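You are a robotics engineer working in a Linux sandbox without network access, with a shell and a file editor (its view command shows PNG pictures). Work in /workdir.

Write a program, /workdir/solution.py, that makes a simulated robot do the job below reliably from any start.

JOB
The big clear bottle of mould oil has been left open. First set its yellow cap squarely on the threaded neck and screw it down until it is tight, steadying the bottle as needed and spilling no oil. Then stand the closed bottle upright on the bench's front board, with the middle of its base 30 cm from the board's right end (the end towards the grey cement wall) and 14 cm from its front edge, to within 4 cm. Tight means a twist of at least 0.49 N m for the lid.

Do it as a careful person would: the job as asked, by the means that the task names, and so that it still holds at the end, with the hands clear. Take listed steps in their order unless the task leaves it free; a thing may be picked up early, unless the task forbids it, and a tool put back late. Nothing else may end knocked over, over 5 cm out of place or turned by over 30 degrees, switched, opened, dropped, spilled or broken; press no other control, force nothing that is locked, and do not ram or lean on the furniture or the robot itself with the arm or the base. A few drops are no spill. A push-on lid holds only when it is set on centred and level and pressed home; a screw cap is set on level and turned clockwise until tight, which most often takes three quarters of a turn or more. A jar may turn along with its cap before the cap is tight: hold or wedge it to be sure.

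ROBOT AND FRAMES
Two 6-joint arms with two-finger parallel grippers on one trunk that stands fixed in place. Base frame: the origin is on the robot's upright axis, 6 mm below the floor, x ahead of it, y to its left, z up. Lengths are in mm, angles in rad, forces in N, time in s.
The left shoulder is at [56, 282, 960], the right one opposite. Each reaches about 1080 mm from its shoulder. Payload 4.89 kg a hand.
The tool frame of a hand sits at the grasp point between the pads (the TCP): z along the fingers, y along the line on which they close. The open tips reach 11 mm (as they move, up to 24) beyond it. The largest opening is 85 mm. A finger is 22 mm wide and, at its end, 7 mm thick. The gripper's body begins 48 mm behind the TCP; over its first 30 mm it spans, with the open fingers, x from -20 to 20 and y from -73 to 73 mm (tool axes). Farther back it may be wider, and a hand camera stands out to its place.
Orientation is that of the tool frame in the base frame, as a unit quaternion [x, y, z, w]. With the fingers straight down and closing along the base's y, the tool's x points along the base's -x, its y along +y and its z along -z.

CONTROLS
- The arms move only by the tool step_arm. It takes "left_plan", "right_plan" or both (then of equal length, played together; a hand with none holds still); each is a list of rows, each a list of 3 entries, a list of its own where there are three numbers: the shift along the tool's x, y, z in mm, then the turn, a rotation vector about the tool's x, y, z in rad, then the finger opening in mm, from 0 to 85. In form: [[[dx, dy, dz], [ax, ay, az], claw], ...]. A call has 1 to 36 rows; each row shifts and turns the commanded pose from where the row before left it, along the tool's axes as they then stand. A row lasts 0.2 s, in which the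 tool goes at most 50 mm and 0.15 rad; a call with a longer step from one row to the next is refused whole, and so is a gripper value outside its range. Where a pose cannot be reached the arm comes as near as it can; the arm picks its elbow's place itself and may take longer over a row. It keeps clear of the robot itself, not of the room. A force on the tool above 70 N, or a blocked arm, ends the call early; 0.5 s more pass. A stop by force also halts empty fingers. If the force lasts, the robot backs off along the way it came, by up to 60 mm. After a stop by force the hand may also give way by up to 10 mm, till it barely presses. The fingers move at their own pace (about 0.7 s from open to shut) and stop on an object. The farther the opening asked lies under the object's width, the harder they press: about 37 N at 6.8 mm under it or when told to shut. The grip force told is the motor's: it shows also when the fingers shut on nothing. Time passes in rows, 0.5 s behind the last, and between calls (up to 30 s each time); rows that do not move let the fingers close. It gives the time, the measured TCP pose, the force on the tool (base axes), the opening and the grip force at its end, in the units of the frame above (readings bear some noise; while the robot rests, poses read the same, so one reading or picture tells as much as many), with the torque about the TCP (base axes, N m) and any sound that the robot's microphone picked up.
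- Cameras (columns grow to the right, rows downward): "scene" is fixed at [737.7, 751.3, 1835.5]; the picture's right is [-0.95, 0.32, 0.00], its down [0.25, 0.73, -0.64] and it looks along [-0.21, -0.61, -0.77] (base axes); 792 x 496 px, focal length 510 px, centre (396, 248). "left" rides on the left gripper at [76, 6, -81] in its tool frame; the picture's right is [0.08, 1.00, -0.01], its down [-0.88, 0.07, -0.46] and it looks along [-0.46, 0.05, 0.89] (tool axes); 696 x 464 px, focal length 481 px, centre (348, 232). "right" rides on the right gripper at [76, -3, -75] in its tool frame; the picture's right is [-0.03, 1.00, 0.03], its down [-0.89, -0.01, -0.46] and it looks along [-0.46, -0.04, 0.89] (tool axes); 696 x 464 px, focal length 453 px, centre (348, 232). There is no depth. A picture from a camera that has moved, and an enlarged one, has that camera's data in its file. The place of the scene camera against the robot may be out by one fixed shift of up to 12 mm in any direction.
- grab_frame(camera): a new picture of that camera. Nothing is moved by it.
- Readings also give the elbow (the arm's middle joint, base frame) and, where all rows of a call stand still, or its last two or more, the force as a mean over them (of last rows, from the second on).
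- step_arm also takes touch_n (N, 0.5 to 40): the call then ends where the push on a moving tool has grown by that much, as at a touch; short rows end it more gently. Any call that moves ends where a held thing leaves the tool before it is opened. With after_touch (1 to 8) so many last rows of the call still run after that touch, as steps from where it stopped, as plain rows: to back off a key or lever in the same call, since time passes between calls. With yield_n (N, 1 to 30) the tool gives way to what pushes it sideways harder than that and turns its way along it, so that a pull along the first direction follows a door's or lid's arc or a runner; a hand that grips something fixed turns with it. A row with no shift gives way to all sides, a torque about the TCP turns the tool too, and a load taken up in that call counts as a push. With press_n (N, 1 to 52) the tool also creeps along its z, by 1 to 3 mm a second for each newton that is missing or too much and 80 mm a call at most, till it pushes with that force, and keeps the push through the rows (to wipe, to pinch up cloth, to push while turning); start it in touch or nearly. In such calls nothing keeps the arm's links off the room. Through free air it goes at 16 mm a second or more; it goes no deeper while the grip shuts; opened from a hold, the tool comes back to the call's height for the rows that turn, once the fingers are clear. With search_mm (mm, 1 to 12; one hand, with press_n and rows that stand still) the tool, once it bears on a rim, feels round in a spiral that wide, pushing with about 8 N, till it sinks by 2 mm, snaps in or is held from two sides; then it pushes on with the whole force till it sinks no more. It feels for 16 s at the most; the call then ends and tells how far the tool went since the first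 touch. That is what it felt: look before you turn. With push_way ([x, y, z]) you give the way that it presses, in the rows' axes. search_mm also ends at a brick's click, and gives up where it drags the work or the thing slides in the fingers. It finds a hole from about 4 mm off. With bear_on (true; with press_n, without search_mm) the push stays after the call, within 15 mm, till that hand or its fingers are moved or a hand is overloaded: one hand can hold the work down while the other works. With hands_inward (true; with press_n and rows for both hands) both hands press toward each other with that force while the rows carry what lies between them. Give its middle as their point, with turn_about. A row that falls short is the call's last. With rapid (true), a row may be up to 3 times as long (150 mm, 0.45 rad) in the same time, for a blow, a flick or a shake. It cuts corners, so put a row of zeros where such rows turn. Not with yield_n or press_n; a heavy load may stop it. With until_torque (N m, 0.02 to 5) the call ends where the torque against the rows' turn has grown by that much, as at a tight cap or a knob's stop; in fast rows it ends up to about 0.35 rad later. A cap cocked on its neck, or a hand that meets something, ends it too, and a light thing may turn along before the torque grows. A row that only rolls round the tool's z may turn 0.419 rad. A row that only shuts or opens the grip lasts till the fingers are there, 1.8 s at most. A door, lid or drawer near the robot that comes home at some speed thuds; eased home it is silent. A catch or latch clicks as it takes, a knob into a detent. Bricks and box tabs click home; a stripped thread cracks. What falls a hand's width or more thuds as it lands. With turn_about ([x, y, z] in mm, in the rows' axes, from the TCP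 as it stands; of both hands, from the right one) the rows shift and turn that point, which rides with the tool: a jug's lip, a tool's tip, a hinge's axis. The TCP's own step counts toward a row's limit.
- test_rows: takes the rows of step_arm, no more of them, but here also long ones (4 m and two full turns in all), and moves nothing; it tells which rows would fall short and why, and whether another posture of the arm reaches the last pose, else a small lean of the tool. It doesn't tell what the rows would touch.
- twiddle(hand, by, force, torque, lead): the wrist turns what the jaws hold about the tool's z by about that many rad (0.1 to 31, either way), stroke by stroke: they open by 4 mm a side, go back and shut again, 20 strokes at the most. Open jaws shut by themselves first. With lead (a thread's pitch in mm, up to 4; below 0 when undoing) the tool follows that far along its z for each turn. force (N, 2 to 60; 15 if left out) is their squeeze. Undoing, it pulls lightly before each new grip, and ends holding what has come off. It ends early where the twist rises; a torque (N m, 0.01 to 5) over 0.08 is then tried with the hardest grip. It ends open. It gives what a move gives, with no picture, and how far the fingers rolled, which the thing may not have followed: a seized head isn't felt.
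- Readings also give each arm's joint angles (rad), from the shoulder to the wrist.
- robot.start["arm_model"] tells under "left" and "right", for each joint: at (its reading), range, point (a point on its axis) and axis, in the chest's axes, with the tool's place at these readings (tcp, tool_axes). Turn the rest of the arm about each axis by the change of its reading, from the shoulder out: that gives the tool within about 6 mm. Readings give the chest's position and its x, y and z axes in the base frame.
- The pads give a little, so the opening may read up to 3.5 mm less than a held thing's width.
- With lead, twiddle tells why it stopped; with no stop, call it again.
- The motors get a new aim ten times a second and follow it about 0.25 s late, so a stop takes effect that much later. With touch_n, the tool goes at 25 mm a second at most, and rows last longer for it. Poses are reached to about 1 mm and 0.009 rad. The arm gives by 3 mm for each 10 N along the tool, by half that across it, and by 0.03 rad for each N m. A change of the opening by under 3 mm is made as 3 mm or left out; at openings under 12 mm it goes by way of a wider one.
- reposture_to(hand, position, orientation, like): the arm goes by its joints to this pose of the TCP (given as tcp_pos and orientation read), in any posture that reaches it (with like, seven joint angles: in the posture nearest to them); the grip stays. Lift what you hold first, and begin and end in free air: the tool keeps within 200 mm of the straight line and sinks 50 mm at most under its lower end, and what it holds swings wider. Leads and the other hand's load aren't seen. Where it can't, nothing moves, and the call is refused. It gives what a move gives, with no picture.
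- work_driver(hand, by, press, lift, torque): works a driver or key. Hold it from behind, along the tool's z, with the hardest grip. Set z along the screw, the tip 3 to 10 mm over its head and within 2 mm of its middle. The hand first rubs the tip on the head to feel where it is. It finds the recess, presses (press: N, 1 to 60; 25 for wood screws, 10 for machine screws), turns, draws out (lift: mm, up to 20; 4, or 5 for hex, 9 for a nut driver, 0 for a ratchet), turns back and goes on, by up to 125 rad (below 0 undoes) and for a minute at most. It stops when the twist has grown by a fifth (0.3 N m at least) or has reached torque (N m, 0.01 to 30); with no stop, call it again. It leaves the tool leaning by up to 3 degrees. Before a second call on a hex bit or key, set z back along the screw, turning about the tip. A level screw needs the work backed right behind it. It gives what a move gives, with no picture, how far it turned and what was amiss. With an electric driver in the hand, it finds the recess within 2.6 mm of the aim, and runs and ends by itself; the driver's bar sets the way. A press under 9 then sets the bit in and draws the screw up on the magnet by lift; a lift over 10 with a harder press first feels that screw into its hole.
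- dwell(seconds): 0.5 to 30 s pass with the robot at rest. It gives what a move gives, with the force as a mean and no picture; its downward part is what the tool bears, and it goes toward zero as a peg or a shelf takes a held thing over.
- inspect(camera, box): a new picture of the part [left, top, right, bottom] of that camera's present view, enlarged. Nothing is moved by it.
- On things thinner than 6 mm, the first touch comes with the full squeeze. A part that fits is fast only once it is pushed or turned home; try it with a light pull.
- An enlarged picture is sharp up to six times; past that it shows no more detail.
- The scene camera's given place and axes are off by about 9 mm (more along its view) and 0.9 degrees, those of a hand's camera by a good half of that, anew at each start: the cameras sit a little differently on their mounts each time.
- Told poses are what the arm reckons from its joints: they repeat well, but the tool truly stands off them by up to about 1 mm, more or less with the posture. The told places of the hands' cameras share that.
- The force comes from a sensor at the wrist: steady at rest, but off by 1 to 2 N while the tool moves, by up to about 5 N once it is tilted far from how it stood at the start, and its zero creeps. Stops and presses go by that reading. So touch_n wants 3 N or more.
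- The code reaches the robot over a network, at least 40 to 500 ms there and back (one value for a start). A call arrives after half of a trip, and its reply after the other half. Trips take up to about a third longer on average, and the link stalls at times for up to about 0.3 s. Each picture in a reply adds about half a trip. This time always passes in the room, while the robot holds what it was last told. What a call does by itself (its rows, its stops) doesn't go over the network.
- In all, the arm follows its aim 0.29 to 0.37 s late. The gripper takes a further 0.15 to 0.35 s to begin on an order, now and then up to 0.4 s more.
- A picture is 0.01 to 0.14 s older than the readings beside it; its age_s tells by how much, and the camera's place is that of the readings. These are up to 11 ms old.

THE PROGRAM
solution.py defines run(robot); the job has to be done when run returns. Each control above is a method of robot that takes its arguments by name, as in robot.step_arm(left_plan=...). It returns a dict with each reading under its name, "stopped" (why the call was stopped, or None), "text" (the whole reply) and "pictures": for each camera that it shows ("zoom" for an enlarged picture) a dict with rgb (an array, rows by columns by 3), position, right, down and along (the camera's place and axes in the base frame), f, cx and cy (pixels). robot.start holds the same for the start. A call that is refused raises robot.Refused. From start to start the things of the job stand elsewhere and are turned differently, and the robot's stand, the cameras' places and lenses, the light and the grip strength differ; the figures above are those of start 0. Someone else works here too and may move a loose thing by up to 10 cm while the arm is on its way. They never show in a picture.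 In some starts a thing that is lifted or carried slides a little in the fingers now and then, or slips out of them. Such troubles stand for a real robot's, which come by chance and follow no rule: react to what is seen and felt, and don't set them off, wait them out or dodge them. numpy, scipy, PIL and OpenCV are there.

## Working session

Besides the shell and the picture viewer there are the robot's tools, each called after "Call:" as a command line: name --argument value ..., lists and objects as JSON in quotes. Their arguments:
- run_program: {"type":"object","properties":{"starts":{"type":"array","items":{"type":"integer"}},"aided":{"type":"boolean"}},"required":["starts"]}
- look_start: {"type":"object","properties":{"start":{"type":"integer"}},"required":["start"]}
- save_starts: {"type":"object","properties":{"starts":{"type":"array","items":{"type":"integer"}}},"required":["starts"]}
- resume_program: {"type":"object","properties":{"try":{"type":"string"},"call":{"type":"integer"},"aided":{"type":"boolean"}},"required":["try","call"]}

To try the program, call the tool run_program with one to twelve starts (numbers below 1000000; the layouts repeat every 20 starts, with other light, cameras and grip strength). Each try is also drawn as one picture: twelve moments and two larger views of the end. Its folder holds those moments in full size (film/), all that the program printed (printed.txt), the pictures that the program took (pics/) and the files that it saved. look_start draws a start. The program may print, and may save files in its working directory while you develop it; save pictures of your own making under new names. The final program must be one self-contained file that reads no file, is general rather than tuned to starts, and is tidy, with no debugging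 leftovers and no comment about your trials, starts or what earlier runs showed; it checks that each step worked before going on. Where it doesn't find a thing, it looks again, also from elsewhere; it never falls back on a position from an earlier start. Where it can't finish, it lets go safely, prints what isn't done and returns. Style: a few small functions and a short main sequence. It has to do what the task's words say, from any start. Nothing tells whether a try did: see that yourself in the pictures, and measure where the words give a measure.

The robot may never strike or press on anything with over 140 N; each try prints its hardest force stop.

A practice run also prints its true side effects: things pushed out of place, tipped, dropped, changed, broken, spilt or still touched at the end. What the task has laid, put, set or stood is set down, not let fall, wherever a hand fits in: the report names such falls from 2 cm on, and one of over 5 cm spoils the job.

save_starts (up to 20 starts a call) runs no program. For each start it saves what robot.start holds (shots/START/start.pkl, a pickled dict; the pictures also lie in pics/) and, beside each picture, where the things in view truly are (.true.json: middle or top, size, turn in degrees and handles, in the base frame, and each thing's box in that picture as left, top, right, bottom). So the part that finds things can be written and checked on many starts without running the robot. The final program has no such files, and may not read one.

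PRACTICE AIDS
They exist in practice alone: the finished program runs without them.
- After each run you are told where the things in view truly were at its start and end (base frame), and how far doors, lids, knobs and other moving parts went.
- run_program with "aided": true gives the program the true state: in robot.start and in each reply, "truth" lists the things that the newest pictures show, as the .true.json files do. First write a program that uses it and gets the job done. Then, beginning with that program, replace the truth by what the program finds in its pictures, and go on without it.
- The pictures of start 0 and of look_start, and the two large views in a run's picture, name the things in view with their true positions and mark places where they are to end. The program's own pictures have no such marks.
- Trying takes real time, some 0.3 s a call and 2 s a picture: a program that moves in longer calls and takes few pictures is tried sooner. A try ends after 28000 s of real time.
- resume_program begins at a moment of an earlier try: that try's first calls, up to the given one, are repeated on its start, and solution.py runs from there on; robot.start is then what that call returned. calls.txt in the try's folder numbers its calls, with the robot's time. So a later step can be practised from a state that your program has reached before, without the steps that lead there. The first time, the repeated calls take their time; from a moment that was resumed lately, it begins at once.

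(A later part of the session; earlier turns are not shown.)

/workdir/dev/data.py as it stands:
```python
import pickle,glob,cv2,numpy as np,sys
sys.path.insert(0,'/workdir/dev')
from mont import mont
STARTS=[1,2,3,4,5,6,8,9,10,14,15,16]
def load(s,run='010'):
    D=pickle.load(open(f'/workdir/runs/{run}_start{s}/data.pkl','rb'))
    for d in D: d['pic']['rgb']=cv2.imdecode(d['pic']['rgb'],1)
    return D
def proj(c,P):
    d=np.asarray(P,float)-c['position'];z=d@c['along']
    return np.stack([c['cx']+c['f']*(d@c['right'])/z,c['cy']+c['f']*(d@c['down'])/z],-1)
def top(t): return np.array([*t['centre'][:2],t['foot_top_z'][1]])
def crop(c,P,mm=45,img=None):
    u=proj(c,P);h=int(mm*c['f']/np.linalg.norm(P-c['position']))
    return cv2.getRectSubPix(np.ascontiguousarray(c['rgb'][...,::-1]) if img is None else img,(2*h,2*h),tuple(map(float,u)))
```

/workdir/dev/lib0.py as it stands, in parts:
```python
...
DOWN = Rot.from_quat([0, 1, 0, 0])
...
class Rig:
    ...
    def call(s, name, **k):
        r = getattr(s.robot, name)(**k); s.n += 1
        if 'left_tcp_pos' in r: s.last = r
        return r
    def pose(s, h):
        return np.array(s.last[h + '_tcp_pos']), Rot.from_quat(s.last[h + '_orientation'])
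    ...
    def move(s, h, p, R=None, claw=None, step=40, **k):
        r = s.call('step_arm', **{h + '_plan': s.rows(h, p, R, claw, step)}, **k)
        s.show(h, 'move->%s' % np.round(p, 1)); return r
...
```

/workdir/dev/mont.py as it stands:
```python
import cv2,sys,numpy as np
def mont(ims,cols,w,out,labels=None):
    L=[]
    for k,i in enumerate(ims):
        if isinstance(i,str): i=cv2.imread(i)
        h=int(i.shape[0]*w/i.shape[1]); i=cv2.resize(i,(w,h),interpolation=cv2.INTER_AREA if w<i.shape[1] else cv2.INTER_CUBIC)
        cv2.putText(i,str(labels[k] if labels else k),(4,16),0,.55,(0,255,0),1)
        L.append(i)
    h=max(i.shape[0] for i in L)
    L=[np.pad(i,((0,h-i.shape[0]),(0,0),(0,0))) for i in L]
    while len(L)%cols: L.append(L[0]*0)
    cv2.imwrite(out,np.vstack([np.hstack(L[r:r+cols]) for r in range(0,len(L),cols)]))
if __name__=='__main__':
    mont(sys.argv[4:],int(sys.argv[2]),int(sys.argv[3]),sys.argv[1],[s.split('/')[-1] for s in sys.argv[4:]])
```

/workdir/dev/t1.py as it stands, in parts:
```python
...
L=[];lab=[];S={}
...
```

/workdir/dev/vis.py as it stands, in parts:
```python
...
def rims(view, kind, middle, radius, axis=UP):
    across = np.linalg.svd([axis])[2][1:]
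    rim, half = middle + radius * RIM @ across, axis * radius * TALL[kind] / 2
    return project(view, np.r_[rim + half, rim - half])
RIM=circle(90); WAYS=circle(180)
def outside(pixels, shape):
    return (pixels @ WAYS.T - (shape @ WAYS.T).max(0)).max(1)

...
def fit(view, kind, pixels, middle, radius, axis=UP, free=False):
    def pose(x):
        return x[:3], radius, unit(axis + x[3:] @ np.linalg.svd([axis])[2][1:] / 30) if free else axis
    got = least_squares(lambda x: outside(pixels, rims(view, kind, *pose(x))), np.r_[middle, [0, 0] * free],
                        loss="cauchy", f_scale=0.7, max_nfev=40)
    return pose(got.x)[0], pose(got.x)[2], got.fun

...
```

View /workdir/dev/a.png

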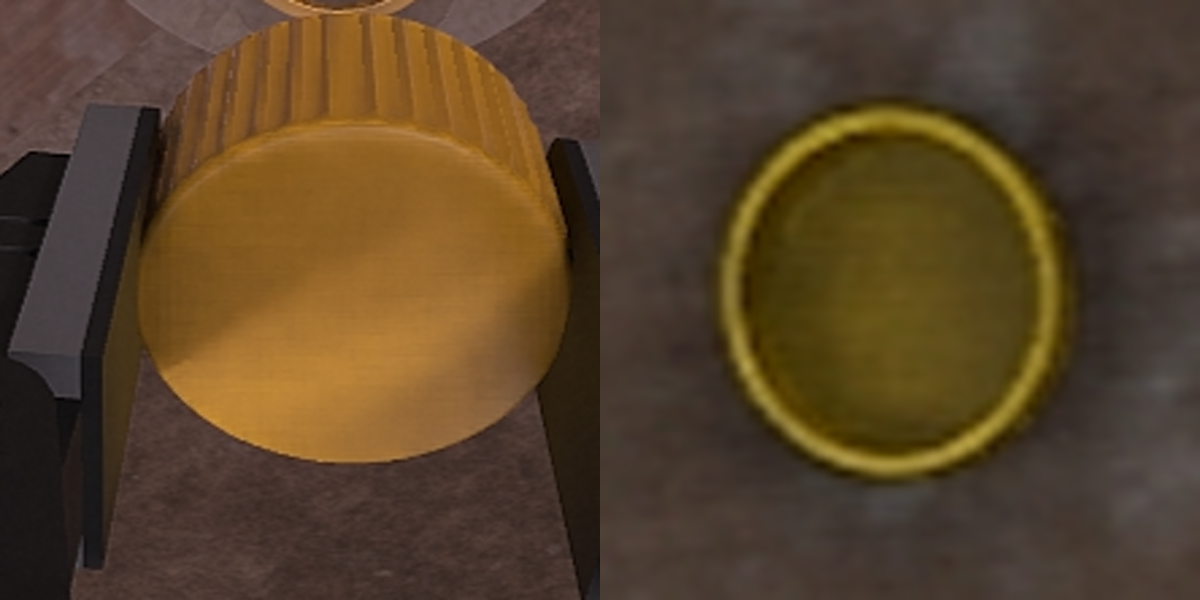

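```bash
cd /workdir/dev; sed -i 's/^TALL = .*/TALL = {"cap": 0.98, "ring": 0.02}/; s/return project(view, np.r_\[rim + half, rim - half\])/return project(view, np.r_[rim + half-(rim-middle)*(.02 if kind=="cap" else 0), rim - half])/' vis.py; python3 t1.py >/dev/null; cat > t3.py <<'E'
from data import *
from vis import *
np.set_printoptions(precision=1,suppress=True,linewidth=200)
S=pickle.load(open('S.pkl','rb'))
def corr(v,x): return dict(v,at=v['at']+v['axes']@x[:3],axes=v['axes']@Rot.from_rotvec(x[3:6]/600).as_matrix())
for s in STARTS:
    R=[S[s,i,'ring'] for i in (2,3,4,5,6)];C=[S[s,i,'cap'] for i in (8,9,10,11)]
    def res(x,parts=False):
        r=[outside(b['pixels'],rims(corr(b['view'],x),'ring',x[6:9],x[9])) for b in R]+[outside(b['pixels'],rims(corr(b['view'],x),'cap',x[10:13],x[13])) for b in C]
        return r if parts else np.concatenate(r+[x[:6]*.05])
    g=least_squares(res,np.r_[np.zeros(6),R[1]['middle'],20,C[2]['middle'],19.7],loss='cauchy',f_scale=.7)
    x=g.x;B=R[0]['truth']['oil bottle'];L=C[-1]['truth']['lid'];k=B['size'][2]/300
    dz=x[12]-L['centre'][2]
    single=[np.linalg.norm((fit(corr(b['view'],x),'ring',b['pixels'],x[6:9],x[9])[0]-x[6:9])[:2]) for b in R]
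    print(s,x[:6],'ring',x[6:8]-B['centre'][:2],'below %.1f r %.2f'%((top(B)[2]-x[8]+dz)/k,x[9]/k),'cap',x[10:13]-L['centre'],'r %.2f'%(x[13]/k),np.array(single))
    o=''
    for i in (11,12,13,14,15):
        if (s,i,'cap') in S and 'lid' in S[s,i,'cap']['truth']:
            b=S[s,i,'cap'];Q=Rot.from_quat(b['quat']).inv()
            m,a,_=fit(corr(b['view'],x),'cap',b['pixels'],b['middle'],x[13])
            m2,a,_=fit(corr(b['view'],x),'cap',b['pixels'],m,x[13],free=True)
            o+=f" {Q.apply(m-b['tcp'])} {np.degrees(Q.apply(a)[0]):.1f}"
            if i==15:o+=f" true {Q.apply(np.array(b['truth']['lid']['centre'])-b['tcp'])}"
    print('     ',o)
E
python3 t3.py; grep -E -A2 '^(32|34|36) ' ../runs/010_start5/printed.txt | grep -v joints | cut -c1-160
```

```text
1 [ -5.6  13.  -12.3   3.7  -4.1  -2.4] ring [-0.  -0.6] below 19.9 r 19.90 cap [ 0.2 -0.1 16.6] r 20.13 [0.4 0.3 0.1 0.1 0. ]
       [-0.2  0.3 -1.5] -0.1 [-0.7  0.5 -1.1] 0.0 [-1.   0.4 -1. ] -0.1 [-0.8  0.1 -0.9] -0.3 [-0.9  0.2 -1.4] -0.1 true [-1.  -0.3 14.5]
2 [-5.1  9.9 -2.4 -1.8  1.7  6.2] ring [-0.  -0.3] below 20.9 r 19.92 cap [ 0.6 -0.1  8.5] r 20.09 [0.1 0.1 0.  0.3 0.2]
       [-0.7 -0.3  7.7] -0.1 [-0.8  0.3  8. ] -0.6 [-0.8  0.   8.1] -0.4 [-0.8  0.1  7.7] -0.3 [-0.5  0.3  8.3] 0.5 true [ 0.1  0.2 16. ]
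3 [ -2.5   8.8  -1.6  -0.8   6.7 -10.8] ring [-0.1 -0.4] below 19.9 r 19.89 cap [ 1.   0.4 15. ] r 20.03 [0.6 0.3 0.1 0.2 0.1]
       [-1.   0.4 -0. ] -0.2 [-1.   0.   0.5] 0.8 [-1.2 -0.   0.5] 0.4 [-1.  -0.1  0.5] 0.0 [-0.8  0.2  0. ] 0.7 true [-0.6  0.6 15.4]
4 [ -2.7   4.5 -23.8  -1.7   2.2  -4.3] ring [ 0.4 -0.3] below 20.6 r 19.84 cap [-0.2  0.2 17.5] r 20.03 [0.2 0.  0.  0.5 0.2]
       [-0.1  0.2 -2.3] -0.6 [-0.1  0.2 -1.5] 1.0 [-0.6  0.4 -1.4] 0.2
5 [-2.9  3.9  1.7  2.9 -3.3  3.5] ring [-0.6  0.4] below 20.0 r 20.05 cap [ 1.  -0.2  9.6] r 20.28 [0.2 0.4 0.1 0.3 0.1]
       [-0.7  0.2  6.2] -0.1 [-0.9 -0.1  6.4] 0.1 [-1.4 -0.2  7. ] 0.3 [-1.1  0.1 18.3] -0.6 [-0.9  0.2 17.6] 1.0 true [ 0.1 -0.3 27.5]
6 [-0.2 -0.1 -0.5  1.5  3.5 -7.4] ring [0.  0.1] below 20.6 r 19.99 cap [-0.1 -0.1  4.8] r 20.10 [0.3 0.4 0.1 0.3 0.1]
       [-0.5  0.1 11.9] -0.4 [-0.3 -0.  11.8] -0.2 [-1.  -0.  12.1] 0.6 [-0.8 -0.2 12.4] 0.7 [-0.7  0.1 11.7] 2.0 true [-0.1 -0.8 16.4]
8 [ 5.7 -3.4 16.3 -0.2 -0.2 -6.1] ring [-0.5 -0.1] below 21.1 r 20.13 cap [ -1.2  -0.4 -14.3] r 20.08 [0.1 0.2 0.2 0.1 0.2]
       [ 1.7 -0.3 29.2] -0.8 [ 1.4 -0.2 29.1] -0.1 [ 1.3 -0.3 29.6] -0.4 [ 1.2 -0.2 29. ] 0.0 [ 1.3  0.1 28.6] 1.2 true [ 1.6 -0.2 14.9]
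9 [-8.5 -1.7  7.6 -1.3  3.  -1.2] ring [-0.4 -0.2] below 20.7 r 19.90 cap [-0.7  0.4 -8.3] r 20.04 [0.7 0.3 0.2 0.3 0.2]
       [ 0.3 -0.1 22.6] -0.7 [ 0.3  0.1 22.9] -0.7 [ 0.1  0.5 23.2] -0.2 [ 0.2  0.3 22.8] -0.2 [ 0.4  0.2 22.6] 0.0 true [ 0.6 -0.2 14.7]
10 [-4.1  2.8  2.6  0.7 -1.4  0.3] ring [-0.2  0.1] below 21.3 r 19.90 cap [0.1 0.1 0.9] r 20.06 [0.  0.2 0.1 0.3 0.1]
       [-0.  -0.1 14.4] -1.1 [-0.2  0.2 14.8] 0.0 [-0.3  0.  15.3] 0.4 [-0.3  0.  15.2] 0.6 [-0.2  0.1 14.9] 0.9 true [ 1.1  0.  15.2]
14 [  4.3   5.4 -19.4   2.3   3.1  -9.8] ring [-0.5  0.4] below 20.5 r 20.01 cap [ 0.3 -0.1 12.6] r 20.11 [0.3 0.4 0.1 0.3 0.1]
       [-0.1 -0.3  3.4] 0.1 [-0.4  0.4  3.6] 0.1 [-0.3  0.3  4.5] -0.0 [-0.6 -0.   4.4] -0.3 [-0.7  0.   3.3] 1.1 true [ 0.2 -0.6 16.2]
15 [-2.9  1.8 -0.4  0.  -0.3  0.7] ring [0.1 0.4] below 19.5 r 19.97 cap [ 1.1  0.4 -7.4] r 20.21 [0.3 0.4 0.1 0.2 0.1]
       [-0.5  0.7 22.2] -1.1 [-1.3  0.  21.8] -0.1 [-1.5  0.1 22.4] -0.4 [-1.5 -0.1 22.2] -0.7 [-1.4 -0.1 22.2] 0.2 true [-0.1  0.3 15. ]
16 [-2.4 -2.   2.5 -3.1 -6.8 -2.4] ring [-0.2  0.7] below 20.4 r 19.92 cap [1.3 0.7 0.7] r 20.18 [0.1 0.  0.1 0.4 0.2]
       [-0.6  0.6 14.4] -0.7 [-1.  0. 15.] -0.1 [-1.2  0.1 15. ] 0.5 [ 94.  -51.8 388.3] -2.5
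32 move->[ 635.   41. 1162.] left 61.2 [634.1, 40.8, 1162.1] [0.002, 1.0, 0.0, 0.0] F [-0.2, 0.0, 0.4] T [0.0, -0.04, -0.02] w 38.1 35.9 q [0.387, 0.457, 0.0, 0
   held {'oil bottle': ([652.0, 428.0, 937.0], -119.0, 0, [792.0, 1082.0]), 'lid': ([634.0, 41.0, 1146.0], -99.0, 0, [1136.0, 1156.0])}
34 move->[ 652.  428. 1162.] left 65.5 [650.7, 428.6, 1161.6] [-0.003, 1.0, -0.003, 0.001] F [-0.5, 0.3, 0.5] T [-0.04, -0.09, -0.01] w 38.1 36.3 q [-0.246, 0.1
   heldring {'oil bottle': ([652.0, 428.0, 937.0], -119.0, 0, [792.0, 1082.0]), 'lid': ([651.0, 428.0, 1134.0], -101.0, 0, [1124.0, 1144.0])}
36 move->[ 652.  428. 1162.] left 72.3 [651.6, 427.8, 1161.5] [0.931, -0.365, 0.001, -0.002] F [-0.2, 0.3, 0.0] T [-0.04, -0.04, 0.0] w 38.1 35.5 q [-0.241, 0.2
   heldring {'oil bottle': ([652.0, 428.0, 937.0], -119.0, 0, [792.0, 1082.0]), 'lid': ([652.0, 428.0, 1134.0], 36.0, 0, [1124.0, 1144.0])}
```

```bash
cd /workdir; cat dev/lib0.py > solution.py; cat >> solution.py <<'E'
def run(robot):
    g = Rig(robot); g.show=lambda *a:None
    np.set_printoptions(precision=2,suppress=True)
    N=np.array([658,486,1101.5]); Z=[[0,0,0],[0,0,0],0]; out=[]
    for off in [(0,0),(1,0),(2,0),(-1,0),(-2,0),(0,1),(0,2),(0,-1),(0,-2),(0,-3),(.5,.5),(0,0)]:
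        g.move('left',[*g.pose('left')[0][:2],N[2]+32],DOWN)
        g.move('left',N+[*off,31],DOWN)
        r=g.call('step_arm',left_plan=[Z]*4);F0=np.array(r['left_ft_force']);T0=np.array(r['left_ft_torque']);p0=g.pose('left')[0]-N
        g.move('left',N+[*off,8],DOWN,step=1,touch_n=3);p1=g.pose('left')[0]-N
        r=g.call('step_arm',left_plan=[Z]*8,press_n=6);p2=g.pose('left')[0]-N
        b=[t for t in r['truth'] if t['name']=='oil bottle']
        print(off,p0[:2],p1,p2,r['left_ft_force']-F0,r['left_ft_torque']-T0,b and b[0]['centre'][:2])
E
```

```text
(no output)
```

Call:
resume_program --try "006_start0" --call 16 --aided true

```text
start 0: the program ran to its end; ended at 133 s after 60 calls; force stops 0; side effects: oil bottle/cap is still touched; picture: runs/011_start0/film.png
truly, at the start (base frame, mm): oil bottle middle [658.0, 486.0, 954.0], turned -85.0 degrees; right of the front board top [666.0, -445.0, 806.0], turned -88.0 degrees
truly, at the end (base frame, mm): oil bottle middle [663.0, 487.0, 954.0], turned -85.0 degrees; right of the front board top [666.0, -445.0, 806.0], turned -88.0 degrees; lid middle [658.0, 486.0, 1112.0], turned -87.0 degrees; front cornice mould middle [839.0, 217.0, 822.0], turned -88.0 degrees
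(0, 0) [0.5 0.5] [-0.1  0.4 15.3] [-0.4  0.4 15.2] [-0.8 -0.1  4.2] [0.05 0.06 0.01] [656.0, 487.0]
(1, 0) [0.6 0.3] [ 0.8  0.3 27.7] [ 0.8  0.2 27.6] [-1.5 -0.4  6.6] [ 0.   -0.15  0.01] [660.0, 486.0]
(2, 0) [2.2 0. ] [ 2.2 -0.3 15.2] [ 2.5 -0.3 15.2] [0.4 0.1 4.9] [-0.03 -0.02  0.  ] [660.0, 486.0]
(-1, 0) [-1.1 -0.4] [-1.4 -0.5 27.4] [-1.3 -0.5 27.3] [-0.1 -0.2  6.1] [0.01 0.02 0.03] [663.0, 487.0]
(-2, 0) [-2.3 -0.1] [-2.2 -0.2 27.3] [-2.1 -0.1 27.2] [-0.5  0.   5.2] [-0.01 -0.05  0.03] [663.0, 487.0]
(0, 1) [-0.4  1.5] [-0.4  1.4 27.4] [-0.3  1.3 27.4] [-0.2 -0.2  5.2] [-0.02 -0.01 -0.01] [663.0, 487.0]
(0, 2) [0.1 2.1] [ 0.1  2.  27.5] [ 0.2  1.9 27.4] [ 0.5 -0.5  4.7] [ 0.02  0.11 -0.01] [663.0, 487.0]
(0, -1) [-0.6  0. ] [ 0.1 -0.1 27.3] [ 0.1 -0.1 27.2] [ 0.  -0.6  6.7] [0.11 0.08 0.02] [663.0, 487.0]
(0, -2) [ 0.5 -2.6] [ 0.3 -2.5 27.4] [ 0.2 -2.5 27.3] [0.4 0.2 4.8] [ 0.04  0.06 -0.01] [663.0, 487.0]
(0, -3) [ 0.2 -2.6] [ 0.4 -2.7 27.5] [ 0.5 -2.6 27.3] [-0.7 -0.2  3.7] [ 0.09 -0.08  0.03] [663.0, 487.0]
(0.5, 0.5) [0.7 0.8] [ 0.7  0.9 27.4] [ 0.7  0.8 27.4] [-0.2  1.6  4.8] [-0.3  -0.02 -0.01] [663.0, 487.0]
(0, 0) [ 0.8 -0.3] [ 0.6 -0.3 27.3] [ 0.6 -0.2 27.3] [-1.3  0.2  6.8] [ 0.1  -0.11  0.03] [663.0, 487.0]
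```

```bash
cd /workdir && ls && ls dev runs && cat dev/vis.py && cat dev/lib0.py
```

```text
dev
pics
runs
shots
solution.py
start0
dev:
S.pkl
a.png
b.png
data.py
lib0.py
m_left.png
m_right.png
m_scene.png
mont.py
t1.py
t2.py
t3.py
vis.py

runs:
002_start5
003_start16
004_start0
005_start0
006_start0
007_start0
008_start0
009_start0
010_start1
010_start10
010_start14
010_start15
010_start16
010_start2
010_start3
010_start4
010_start5
010_start6
010_start8
010_start9
011_start0
import cv2
import numpy as np
from scipy.ndimage import gaussian_filter1d, map_coordinates
from scipy.optimize import least_squares
from scipy.spatial.transform import Rotation as Rot

UP = np.array([0.0, 0.0, 1.0])
RADIUS = {"cap": 19.7, "ring": 20.0}
TALL = {"cap": 0.98, "ring": 0.02}

def unit(v):
    return v / np.linalg.norm(v, axis=-1, keepdims=True)

def circle(count):
    angles = np.arange(count) * 2 * np.pi / count
    return np.c_[np.cos(angles), np.sin(angles)]

def project(view, points):
    local = (points - view["at"]) @ view["axes"]
    return view["f"] * local[..., :2] / local[..., 2:] + view["centre"]

def rays(view, pixels):
    flat = (pixels - view["centre"]) / view["f"]
    return unit(flat @ view["axes"][:, :2].T + view["axes"][:, 2])

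def rims(view, kind, middle, radius, axis=UP):
    across = np.linalg.svd([axis])[2][1:]
    rim, half = middle + radius * RIM @ across, axis * radius * TALL[kind] / 2
    return project(view, np.r_[rim + half-(rim-middle)*(.02 if kind=="cap" else 0), rim - half])
RIM=circle(90); WAYS=circle(180)

def outside(pixels, shape):
    return (pixels @ WAYS.T - (shape @ WAYS.T).max(0)).max(1)

def along_hull(pixels, count=120):
    hull = cv2.convexHull(pixels.astype(np.float32))[:, 0]
    hull = np.r_[hull, hull[:1]]
    run = np.r_[0, np.cumsum(np.linalg.norm(np.diff(hull, axis=0), axis=1))]
    at = np.linspace(0, run[-1], count, endpoint=False)
    return np.c_[np.interp(at, run, hull[:, 0]), np.interp(at, run, hull[:, 1])]

def sample(image, pixels):
    return map_coordinates(image, [pixels[..., 1], pixels[..., 0]], order=1, mode="nearest")

def in_picture(view, pixels, margin=4):
    return ((pixels > margin) & (pixels < np.array(view["rgb"].shape[1::-1]) - 1 - margin)).all(-1)

def yellowness(rgb):
    red, green, blue = cv2.split(cv2.GaussianBlur(rgb.astype(np.float32), (0, 0), 1.0))
    return (green - blue) / (green + blue + 12)

def blobs(view, kind):
    size = 25 if kind == "ring" else 11
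    disc = cv2.getStructuringElement(cv2.MORPH_ELLIPSE, (size, size))
    image = cv2.morphologyEx(view["yellow"], cv2.MORPH_TOPHAT if kind == "ring" else cv2.MORPH_OPEN, disc)
    for level in np.geomspace(0.04, 0.3, 8) if kind == "ring" else np.geomspace(0.1, 0.7, 12):
        for contour in cv2.findContours((image > level).astype(np.uint8), cv2.RETR_LIST, cv2.CHAIN_APPROX_NONE)[0]:
            narrow, wide = sorted(cv2.minAreaRect(contour)[1])
            if narrow > 14 and wide < min(2.3 * narrow, 300):
                yield along_hull(contour[:, 0])

def normals(outline):
    tangent = unit(np.roll(outline, -2, 0) - np.roll(outline, 2, 0))
    return tangent[:, ::-1] * [1, -1]

def contrast(view, kind, outline):
    size = np.ptp(outline, axis=0).mean()
    step = normals(outline) * max(size * 0.03, 1.5)
    seen = in_picture(view, outline)
    if seen.mean() < 0.6:
        return 0
    inner, outer = sample(view["yellow"], outline - step), sample(view["yellow"], outline + 2 * step)
    core = sample(view["yellow"], (outline + outline.mean(0)) / 2)
    gain = inner - np.maximum(outer, core) if kind == "ring" else np.minimum(inner, core) - outer
    return np.percentile(gain[seen], 25)

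def edges(view, outline, reach):
    steps = np.arange(-reach, reach + 0.1, 0.25)
    lines = outline[:, None] + normals(outline)[:, None] * steps[:, None]
    fall = -gaussian_filter1d(sample(view["yellow"], lines), 2, order=1, mode="nearest")
    near = np.exp(-0.5 * ((steps - steps[fall.argmax(1), None]) / 2.0) ** 2)
    sharp = sum(gaussian_filter1d(sample(plane, lines), 3, order=1, mode="nearest") ** 2 for plane in cv2.split(view["rgb"].astype(np.float32)))
    found = lines[np.arange(len(lines)), (sharp * near).argmax(1)]
    return found[in_picture(view, found) & in_picture(view, outline)]

def fit(view, kind, pixels, middle, radius, axis=UP, free=False):
    def pose(x):
        return x[:3], radius, unit(axis + x[3:] @ np.linalg.svd([axis])[2][1:] / 30) if free else axis
    got = least_squares(lambda x: outside(pixels, rims(view, kind, *pose(x))), np.r_[middle, [0, 0] * free],
                        loss="cauchy", f_scale=0.7, max_nfev=40)
    return pose(got.x)[0], pose(got.x)[2], got.fun

def spot(view, kind, radius=None, ok=lambda p: True):
    radius = radius or RADIUS[kind]
    best = None
    scored = sorted(((contrast(view, kind, o), o) for o in blobs(view, kind)), key=lambda c: -c[0])
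    for score, outline in scored[:5]:
        if score < 0.01: break
        way = unit(rays(view, outline).mean(0))
        middle = view["at"] + way * 1.1 * radius / np.linalg.norm(rays(view, outline) - way, axis=1).mean()
        pixels = outline[in_picture(view, outline)]
        size = np.ptp(outline, axis=0).mean()
        for reach in (3 + size * 0.08, 3):
            middle = fit(view, kind, pixels, middle, radius)[0]
            outline = along_hull(rims(view, kind, middle, radius))
            pixels = edges(view, outline, reach)
        middle, _, miss = fit(view, kind, pixels, middle, radius)
        c=contrast(view, kind, outline); g=(np.abs(miss) < 1.0).mean()
        if best is None or c*g > best["score"]:
            best = dict(score=c*g, c=c, g=g, middle=middle, pixels=pixels, view=view, kind=kind, miss=miss)
    return best

def as_view(p):
    return dict(at=np.array(p["position"], float), axes=np.c_[p["right"], p["down"], p["along"]], f=p["f"],
                centre=np.array([p["cx"], p["cy"]]) - 0.5, rgb=p["rgb"], yellow=yellowness(p["rgb"]))
import numpy as np, cv2, pickle, json
from scipy.spatial.transform import Rotation as Rot

DOWN = Rot.from_quat([0, 1, 0, 0])
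def yawed(a): return Rot.from_rotvec([0, 0, a]) * DOWN
def axes(z, x):
    z = np.array(z, float); z /= np.linalg.norm(z)
    x = np.array(x, float); x -= z * (x @ z); x /= np.linalg.norm(x)
    return Rot.from_matrix(np.c_[x, np.cross(z, x), z])

class Rig:
    def __init__(s, robot):
        s.robot = robot; s.last = robot.start; s.n = 0
        s.claw = {h: (85. if robot.start[h+'_grip_width']>80 else 0.) for h in ('left', 'right')}
    def call(s, name, **k):
        r = getattr(s.robot, name)(**k); s.n += 1
        if 'left_tcp_pos' in r: s.last = r
        return r
    def pose(s, h):
        return np.array(s.last[h + '_tcp_pos']), Rot.from_quat(s.last[h + '_orientation'])
    def rows(s, h, p, R=None, claw=None, step=40, turn=.13, n=None):
        p0, R0 = s.pose(h); R = R0 if R is None else R
        if claw is not None: s.claw[h] = claw
        d = np.array(p) - p0; w = (R0.inv() * R).as_rotvec()
        n = max(1, int(np.ceil(1.5*max(np.linalg.norm(d) / step, np.linalg.norm(w) / turn))))
        u = np.linspace(0,1,n+1); u = u*u*(3-2*u)
        if n>35 or step<5:
            n=max(1,int(np.ceil(n/1.5))); u=np.linspace(0,1,n+1)
        return [[(R0 * Rot.from_rotvec(w * a)).inv().apply(d *(b-a)).tolist(), (w *(b-a)).tolist(), s.claw[h]] for a,b in zip(u,u[1:])]+[[[0,0,0],[0,0,0],s.claw[h]]]
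    def move(s, h, p, R=None, claw=None, step=40, **k):
        r = s.call('step_arm', **{h + '_plan': s.rows(h, p, R, claw, step)}, **k)
        s.show(h, 'move->%s' % np.round(p, 1)); return r
    def show(s, h, t=''):
        r = s.last
        print(s.n, t, h, r['clock'], r[h + '_tcp_pos'], r[h + '_orientation'], 'F', r[h + '_ft_force'], 'T', r[h + '_ft_torque'], 'w', r[h + '_grip_width'], r[h + '_finger_force'], 'q', r[h+'_joint angles'], r['stopped'])
def extra(r):
    print('   ', [l for l in r['text'].split('\n') if not l.startswith(('left_','right_','chest','clock'))])
def tr(g,cam='left'):
    r=g.call('grab_frame', camera=cam)
    T={t['name']:t for t in r['truth']}
    print('   truth',{k:(v['centre'],v['yaw'],v['tilt'],v['foot_top_z']) for k,v in T.items() if k in('lid','oil bottle')})
    return T
```

```bash
cd /workdir && cat dev/t3.py dev/data.py dev/t1.py dev/mont.py; cat solution.py
```

```text
from data import *
from vis import *
np.set_printoptions(precision=1,suppress=True,linewidth=200)
S=pickle.load(open('S.pkl','rb'))
def corr(v,x): return dict(v,at=v['at']+v['axes']@x[:3],axes=v['axes']@Rot.from_rotvec(x[3:6]/600).as_matrix())
for s in STARTS:
    R=[S[s,i,'ring'] for i in (2,3,4,5,6)];C=[S[s,i,'cap'] for i in (8,9,10,11)]
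    def res(x,parts=False):
        r=[outside(b['pixels'],rims(corr(b['view'],x),'ring',x[6:9],x[9])) for b in R]+[outside(b['pixels'],rims(corr(b['view'],x),'cap',x[10:13],x[13])) for b in C]
        return r if parts else np.concatenate(r+[x[:6]*.05])
    g=least_squares(res,np.r_[np.zeros(6),R[1]['middle'],20,C[2]['middle'],19.7],loss='cauchy',f_scale=.7)
    x=g.x;B=R[0]['truth']['oil bottle'];L=C[-1]['truth']['lid'];k=B['size'][2]/300
    dz=x[12]-L['centre'][2]
    single=[np.linalg.norm((fit(corr(b['view'],x),'ring',b['pixels'],x[6:9],x[9])[0]-x[6:9])[:2]) for b in R]
    print(s,x[:6],'ring',x[6:8]-B['centre'][:2],'below %.1f r %.2f'%((top(B)[2]-x[8]+dz)/k,x[9]/k),'cap',x[10:13]-L['centre'],'r %.2f'%(x[13]/k),np.array(single))
    o=''
    for i in (11,12,13,14,15):
        if (s,i,'cap') in S and 'lid' in S[s,i,'cap']['truth']:
            b=S[s,i,'cap'];Q=Rot.from_quat(b['quat']).inv()
            m,a,_=fit(corr(b['view'],x),'cap',b['pixels'],b['middle'],x[13])
            m2,a,_=fit(corr(b['view'],x),'cap',b['pixels'],m,x[13],free=True)
            o+=f" {Q.apply(m-b['tcp'])} {np.degrees(Q.apply(a)[0]):.1f}"
            if i==15:o+=f" true {Q.apply(np.array(b['truth']['lid']['centre'])-b['tcp'])}"
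    print('     ',o)
import pickle,glob,cv2,numpy as np,sys
sys.path.insert(0,'/workdir/dev')
from mont import mont
STARTS=[1,2,3,4,5,6,8,9,10,14,15,16]
def load(s,run='010'):
    D=pickle.load(open(f'/workdir/runs/{run}_start{s}/data.pkl','rb'))
    for d in D: d['pic']['rgb']=cv2.imdecode(d['pic']['rgb'],1)
    return D
def proj(c,P):
    d=np.asarray(P,float)-c['position'];z=d@c['along']
    return np.stack([c['cx']+c['f']*(d@c['right'])/z,c['cy']+c['f']*(d@c['down'])/z],-1)
def top(t): return np.array([*t['centre'][:2],t['foot_top_z'][1]])
def crop(c,P,mm=45,img=None):
    u=proj(c,P);h=int(mm*c['f']/np.linalg.norm(P-c['position']))
    return cv2.getRectSubPix(np.ascontiguousarray(c['rgb'][...,::-1]) if img is None else img,(2*h,2*h),tuple(map(float,u)))
from data import *
from vis import *
import time
L=[];lab=[];S={}
for s in STARTS:
    D=load(s); out=f'{s}: ';t=time.time()
    for i,d in enumerate(D):
        v=as_view(d['pic'])
        for kind in {'scan':['ring'],'ring':['ring'],'capfar':['cap'],'cap':['cap'],'held':['cap'],'heldring':['cap','ring']}.get(d['tag'],[]):
            b=spot(v,kind)
            if b is None: out+=f'{i}{kind[0]} NONE|';continue
            out+=f"{i}{kind[0]} {b['c']*100:.0f} {b['g']*100:.0f}|"
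            S[s,i,kind]=dict(b,view={k:x for k,x in v.items() if k not in('rgb','yellow')},tcp=d['tcp'],quat=d['quat'],truth=d['truth'])
            if (i,kind) in((1,'ring'),(3,'ring'),(4,'ring'),(7,'cap'),(9,'cap'),(11,'cap'),(15,'cap'),(15,'ring')):
                im=cv2.resize(np.ascontiguousarray(v['rgb'][...,::-1]),None,fx=2,fy=2)
                for p,m in zip(b['pixels'],b['miss']): cv2.circle(im,tuple(np.round(p*2+.5).astype(int).tolist()),1,(0,255,0) if abs(m)<1 else (255,0,255),-1)
                h=int(np.ptp(b['pixels'],axis=0).max()*2.5)
                L.append(cv2.getRectSubPix(im,(h,h),tuple((b['pixels'].mean(0)*2).tolist())));lab.append(f'{s}:{i}')
    print(out,round(time.time()-t,1))
pickle.dump(S,open('S.pkl','wb'))
mont(L[:46],8,200,'a.png',lab)
import cv2,sys,numpy as np
def mont(ims,cols,w,out,labels=None):
    L=[]
    for k,i in enumerate(ims):
        if isinstance(i,str): i=cv2.imread(i)
        h=int(i.shape[0]*w/i.shape[1]); i=cv2.resize(i,(w,h),interpolation=cv2.INTER_AREA if w<i.shape[1] else cv2.INTER_CUBIC)
        cv2.putText(i,str(labels[k] if labels else k),(4,16),0,.55,(0,255,0),1)
        L.append(i)
    h=max(i.shape[0] for i in L)
    L=[np.pad(i,((0,h-i.shape[0]),(0,0),(0,0))) for i in L]
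    while len(L)%cols: L.append(L[0]*0)
    cv2.imwrite(out,np.vstack([np.hstack(L[r:r+cols]) for r in range(0,len(L),cols)]))
if __name__=='__main__':
    mont(sys.argv[4:],int(sys.argv[2]),int(sys.argv[3]),sys.argv[1],[s.split('/')[-1] for s in sys.argv[4:]])
import numpy as np, cv2, pickle, json
from scipy.spatial.transform import Rotation as Rot

DOWN = Rot.from_quat([0, 1, 0, 0])
def yawed(a): return Rot.from_rotvec([0, 0, a]) * DOWN
def axes(z, x):
    z = np.array(z, float); z /= np.linalg.norm(z)
    x = np.array(x, float); x -= z * (x @ z); x /= np.linalg.norm(x)
    return Rot.from_matrix(np.c_[x, np.cross(z, x), z])

class Rig:
    def __init__(s, robot):
        s.robot = robot; s.last = robot.start; s.n = 0
        s.claw = {h: (85. if robot.start[h+'_grip_width']>80 else 0.) for h in ('left', 'right')}
    def call(s, name, **k):
        r = getattr(s.robot, name)(**k); s.n += 1
        if 'left_tcp_pos' in r: s.last = r
        return r
    def pose(s, h):
        return np.array(s.last[h + '_tcp_pos']), Rot.from_quat(s.last[h + '_orientation'])
    def rows(s, h, p, R=None, claw=None, step=40, turn=.13, n=None):
        p0, R0 = s.pose(h); R = R0 if R is None else R
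        if claw is not None: s.claw[h] = claw
        d = np.array(p) - p0; w = (R0.inv() * R).as_rotvec()
        n = max(1, int(np.ceil(1.5*max(np.linalg.norm(d) / step, np.linalg.norm(w) / turn))))
        u = np.linspace(0,1,n+1); u = u*u*(3-2*u)
        if n>35 or step<5:
            n=max(1,int(np.ceil(n/1.5))); u=np.linspace(0,1,n+1)
        return [[(R0 * Rot.from_rotvec(w * a)).inv().apply(d *(b-a)).tolist(), (w *(b-a)).tolist(), s.claw[h]] for a,b in zip(u,u[1:])]+[[[0,0,0],[0,0,0],s.claw[h]]]
    def move(s, h, p, R=None, claw=None, step=40, **k):
        r = s.call('step_arm', **{h + '_plan': s.rows(h, p, R, claw, step)}, **k)
        s.show(h, 'move->%s' % np.round(p, 1)); return r
    def show(s, h, t=''):
        r = s.last
        print(s.n, t, h, r['clock'], r[h + '_tcp_pos'], r[h + '_orientation'], 'F', r[h + '_ft_force'], 'T', r[h + '_ft_torque'], 'w', r[h + '_grip_width'], r[h + '_finger_force'], 'q', r[h+'_joint angles'], r['stopped'])
def extra(r):
    print('   ', [l for l in r['text'].split('\n') if not l.startswith(('left_','right_','chest','clock'))])
def tr(g,cam='left'):
    r=g.call('grab_frame', camera=cam)
    T={t['name']:t for t in r['truth']}
    print('   truth',{k:(v['centre'],v['yaw'],v['tilt'],v['foot_top_z']) for k,v in T.items() if k in('lid','oil bottle')})
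    return T
def run(robot):
    g = Rig(robot); g.show=lambda *a:None
    np.set_printoptions(precision=2,suppress=True)
    N=np.array([658,486,1101.5]); Z=[[0,0,0],[0,0,0],0]; out=[]
    for off in [(0,0),(1,0),(2,0),(-1,0),(-2,0),(0,1),(0,2),(0,-1),(0,-2),(0,-3),(.5,.5),(0,0)]:
        g.move('left',[*g.pose('left')[0][:2],N[2]+32],DOWN)
        g.move('left',N+[*off,31],DOWN)
        r=g.call('step_arm',left_plan=[Z]*4);F0=np.array(r['left_ft_force']);T0=np.array(r['left_ft_torque']);p0=g.pose('left')[0]-N
        g.move('left',N+[*off,8],DOWN,step=1,touch_n=3);p1=g.pose('left')[0]-N
        r=g.call('step_arm',left_plan=[Z]*8,press_n=6);p2=g.pose('left')[0]-N
        b=[t for t in r['truth'] if t['name']=='oil bottle']
        print(off,p0[:2],p1,p2,r['left_ft_force']-F0,r['left_ft_torque']-T0,b and b[0]['centre'][:2])
```

View /workdir/start0/pics/000_scene.png

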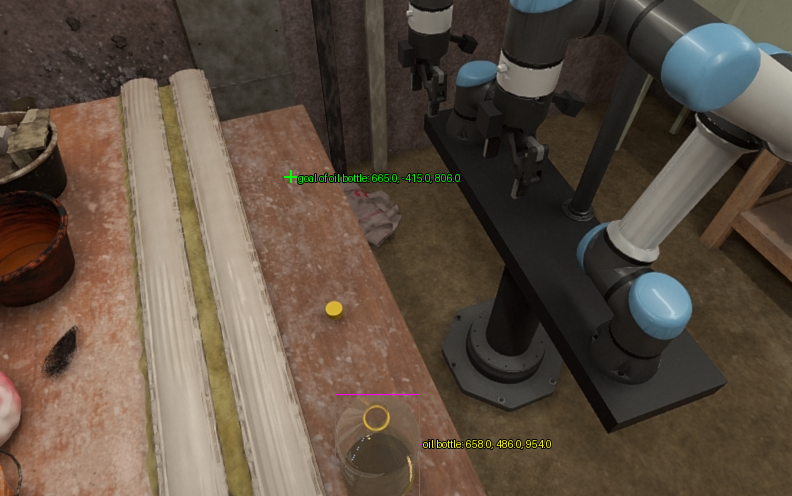

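```bash
cd /workdir/dev && python3 -c "
from data import *
L=[];lab=[]
for s in STARTS:
    D=load(s); L.append(np.ascontiguousarray(D[0]['pic']['rgb'][...,::-1])); lab.append(s)
    print(s, D[0]['truth'].get('right of the front board'))
mont(L,4,460,'a.png',lab)
"; ls ../runs/010_start1 ../runs/008_start0 ../runs/009_start0; cat ../shots/0/pics/*scene*.true.json
```

```text
1 {'name': 'right of the front board', 'top': [647.0, -399.0, 809.0], 'size': [408.0, 245.0], 'yaw': -86.0}
2 {'name': 'right of the front board', 'top': [680.0, -407.0, 793.0], 'size': [400.0, 240.0], 'yaw': -89.0}
3 {'name': 'right of the front board', 'top': [591.0, -470.0, 790.0], 'size': [400.0, 240.0], 'yaw': -96.0}
4 {'name': 'right of the front board', 'top': [603.0, -424.0, 772.0], 'size': [390.0, 234.0], 'yaw': -93.0}
5 {'name': 'right of the front board', 'top': [587.0, -511.0, 792.0], 'size': [400.0, 240.0], 'yaw': -96.0}
6 {'name': 'right of the front board', 'top': [676.0, -361.0, 785.0], 'size': [389.0, 234.0], 'yaw': -87.0}
8 {'name': 'right of the front board', 'top': [662.0, -479.0, 809.0], 'size': [400.0, 240.0], 'yaw': -90.0}
9 {'name': 'right of the front board', 'top': [656.0, -478.0, 777.0], 'size': [389.0, 234.0], 'yaw': -94.0}
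10 {'name': 'right of the front board', 'top': [670.0, -388.0, 794.0], 'size': [400.0, 240.0], 'yaw': -88.0}
14 {'name': 'right of the front board', 'top': [573.0, -462.0, 822.0], 'size': [408.0, 245.0], 'yaw': -94.0}
15 {'name': 'right of the front board', 'top': [685.0, -417.0, 776.0], 'size': [392.0, 235.0], 'yaw': -84.0}
16 {'name': 'right of the front board', 'top': [650.0, -384.0, 815.0], 'size': [410.0, 246.0], 'yaw': -84.0}
../runs/008_start0:
calls.txt
film
film.png
pics
printed.txt
solution.py

../runs/009_start0:
calls.txt
film
film.png
pics
printed.txt
solution.py

../runs/010_start1:
calls.txt
data.pkl
film
film.png
pics
printed.txt
solution.py
{"time_s": 0.0, "things": [{"name": "oil bottle", "centre": [658.0, 486.0, 954.0], "size": [135.0, 135.0, 295.0], "yaw": -85.0, "tilt": 0, "foot_top_z": [806.0, 1102.0], "box": [335, 394, 419, 496]}, {"name": "right of the front board", "top": [666.0, -445.0, 806.0], "size": [400.0, 240.0], "yaw": -88.0}]}
```

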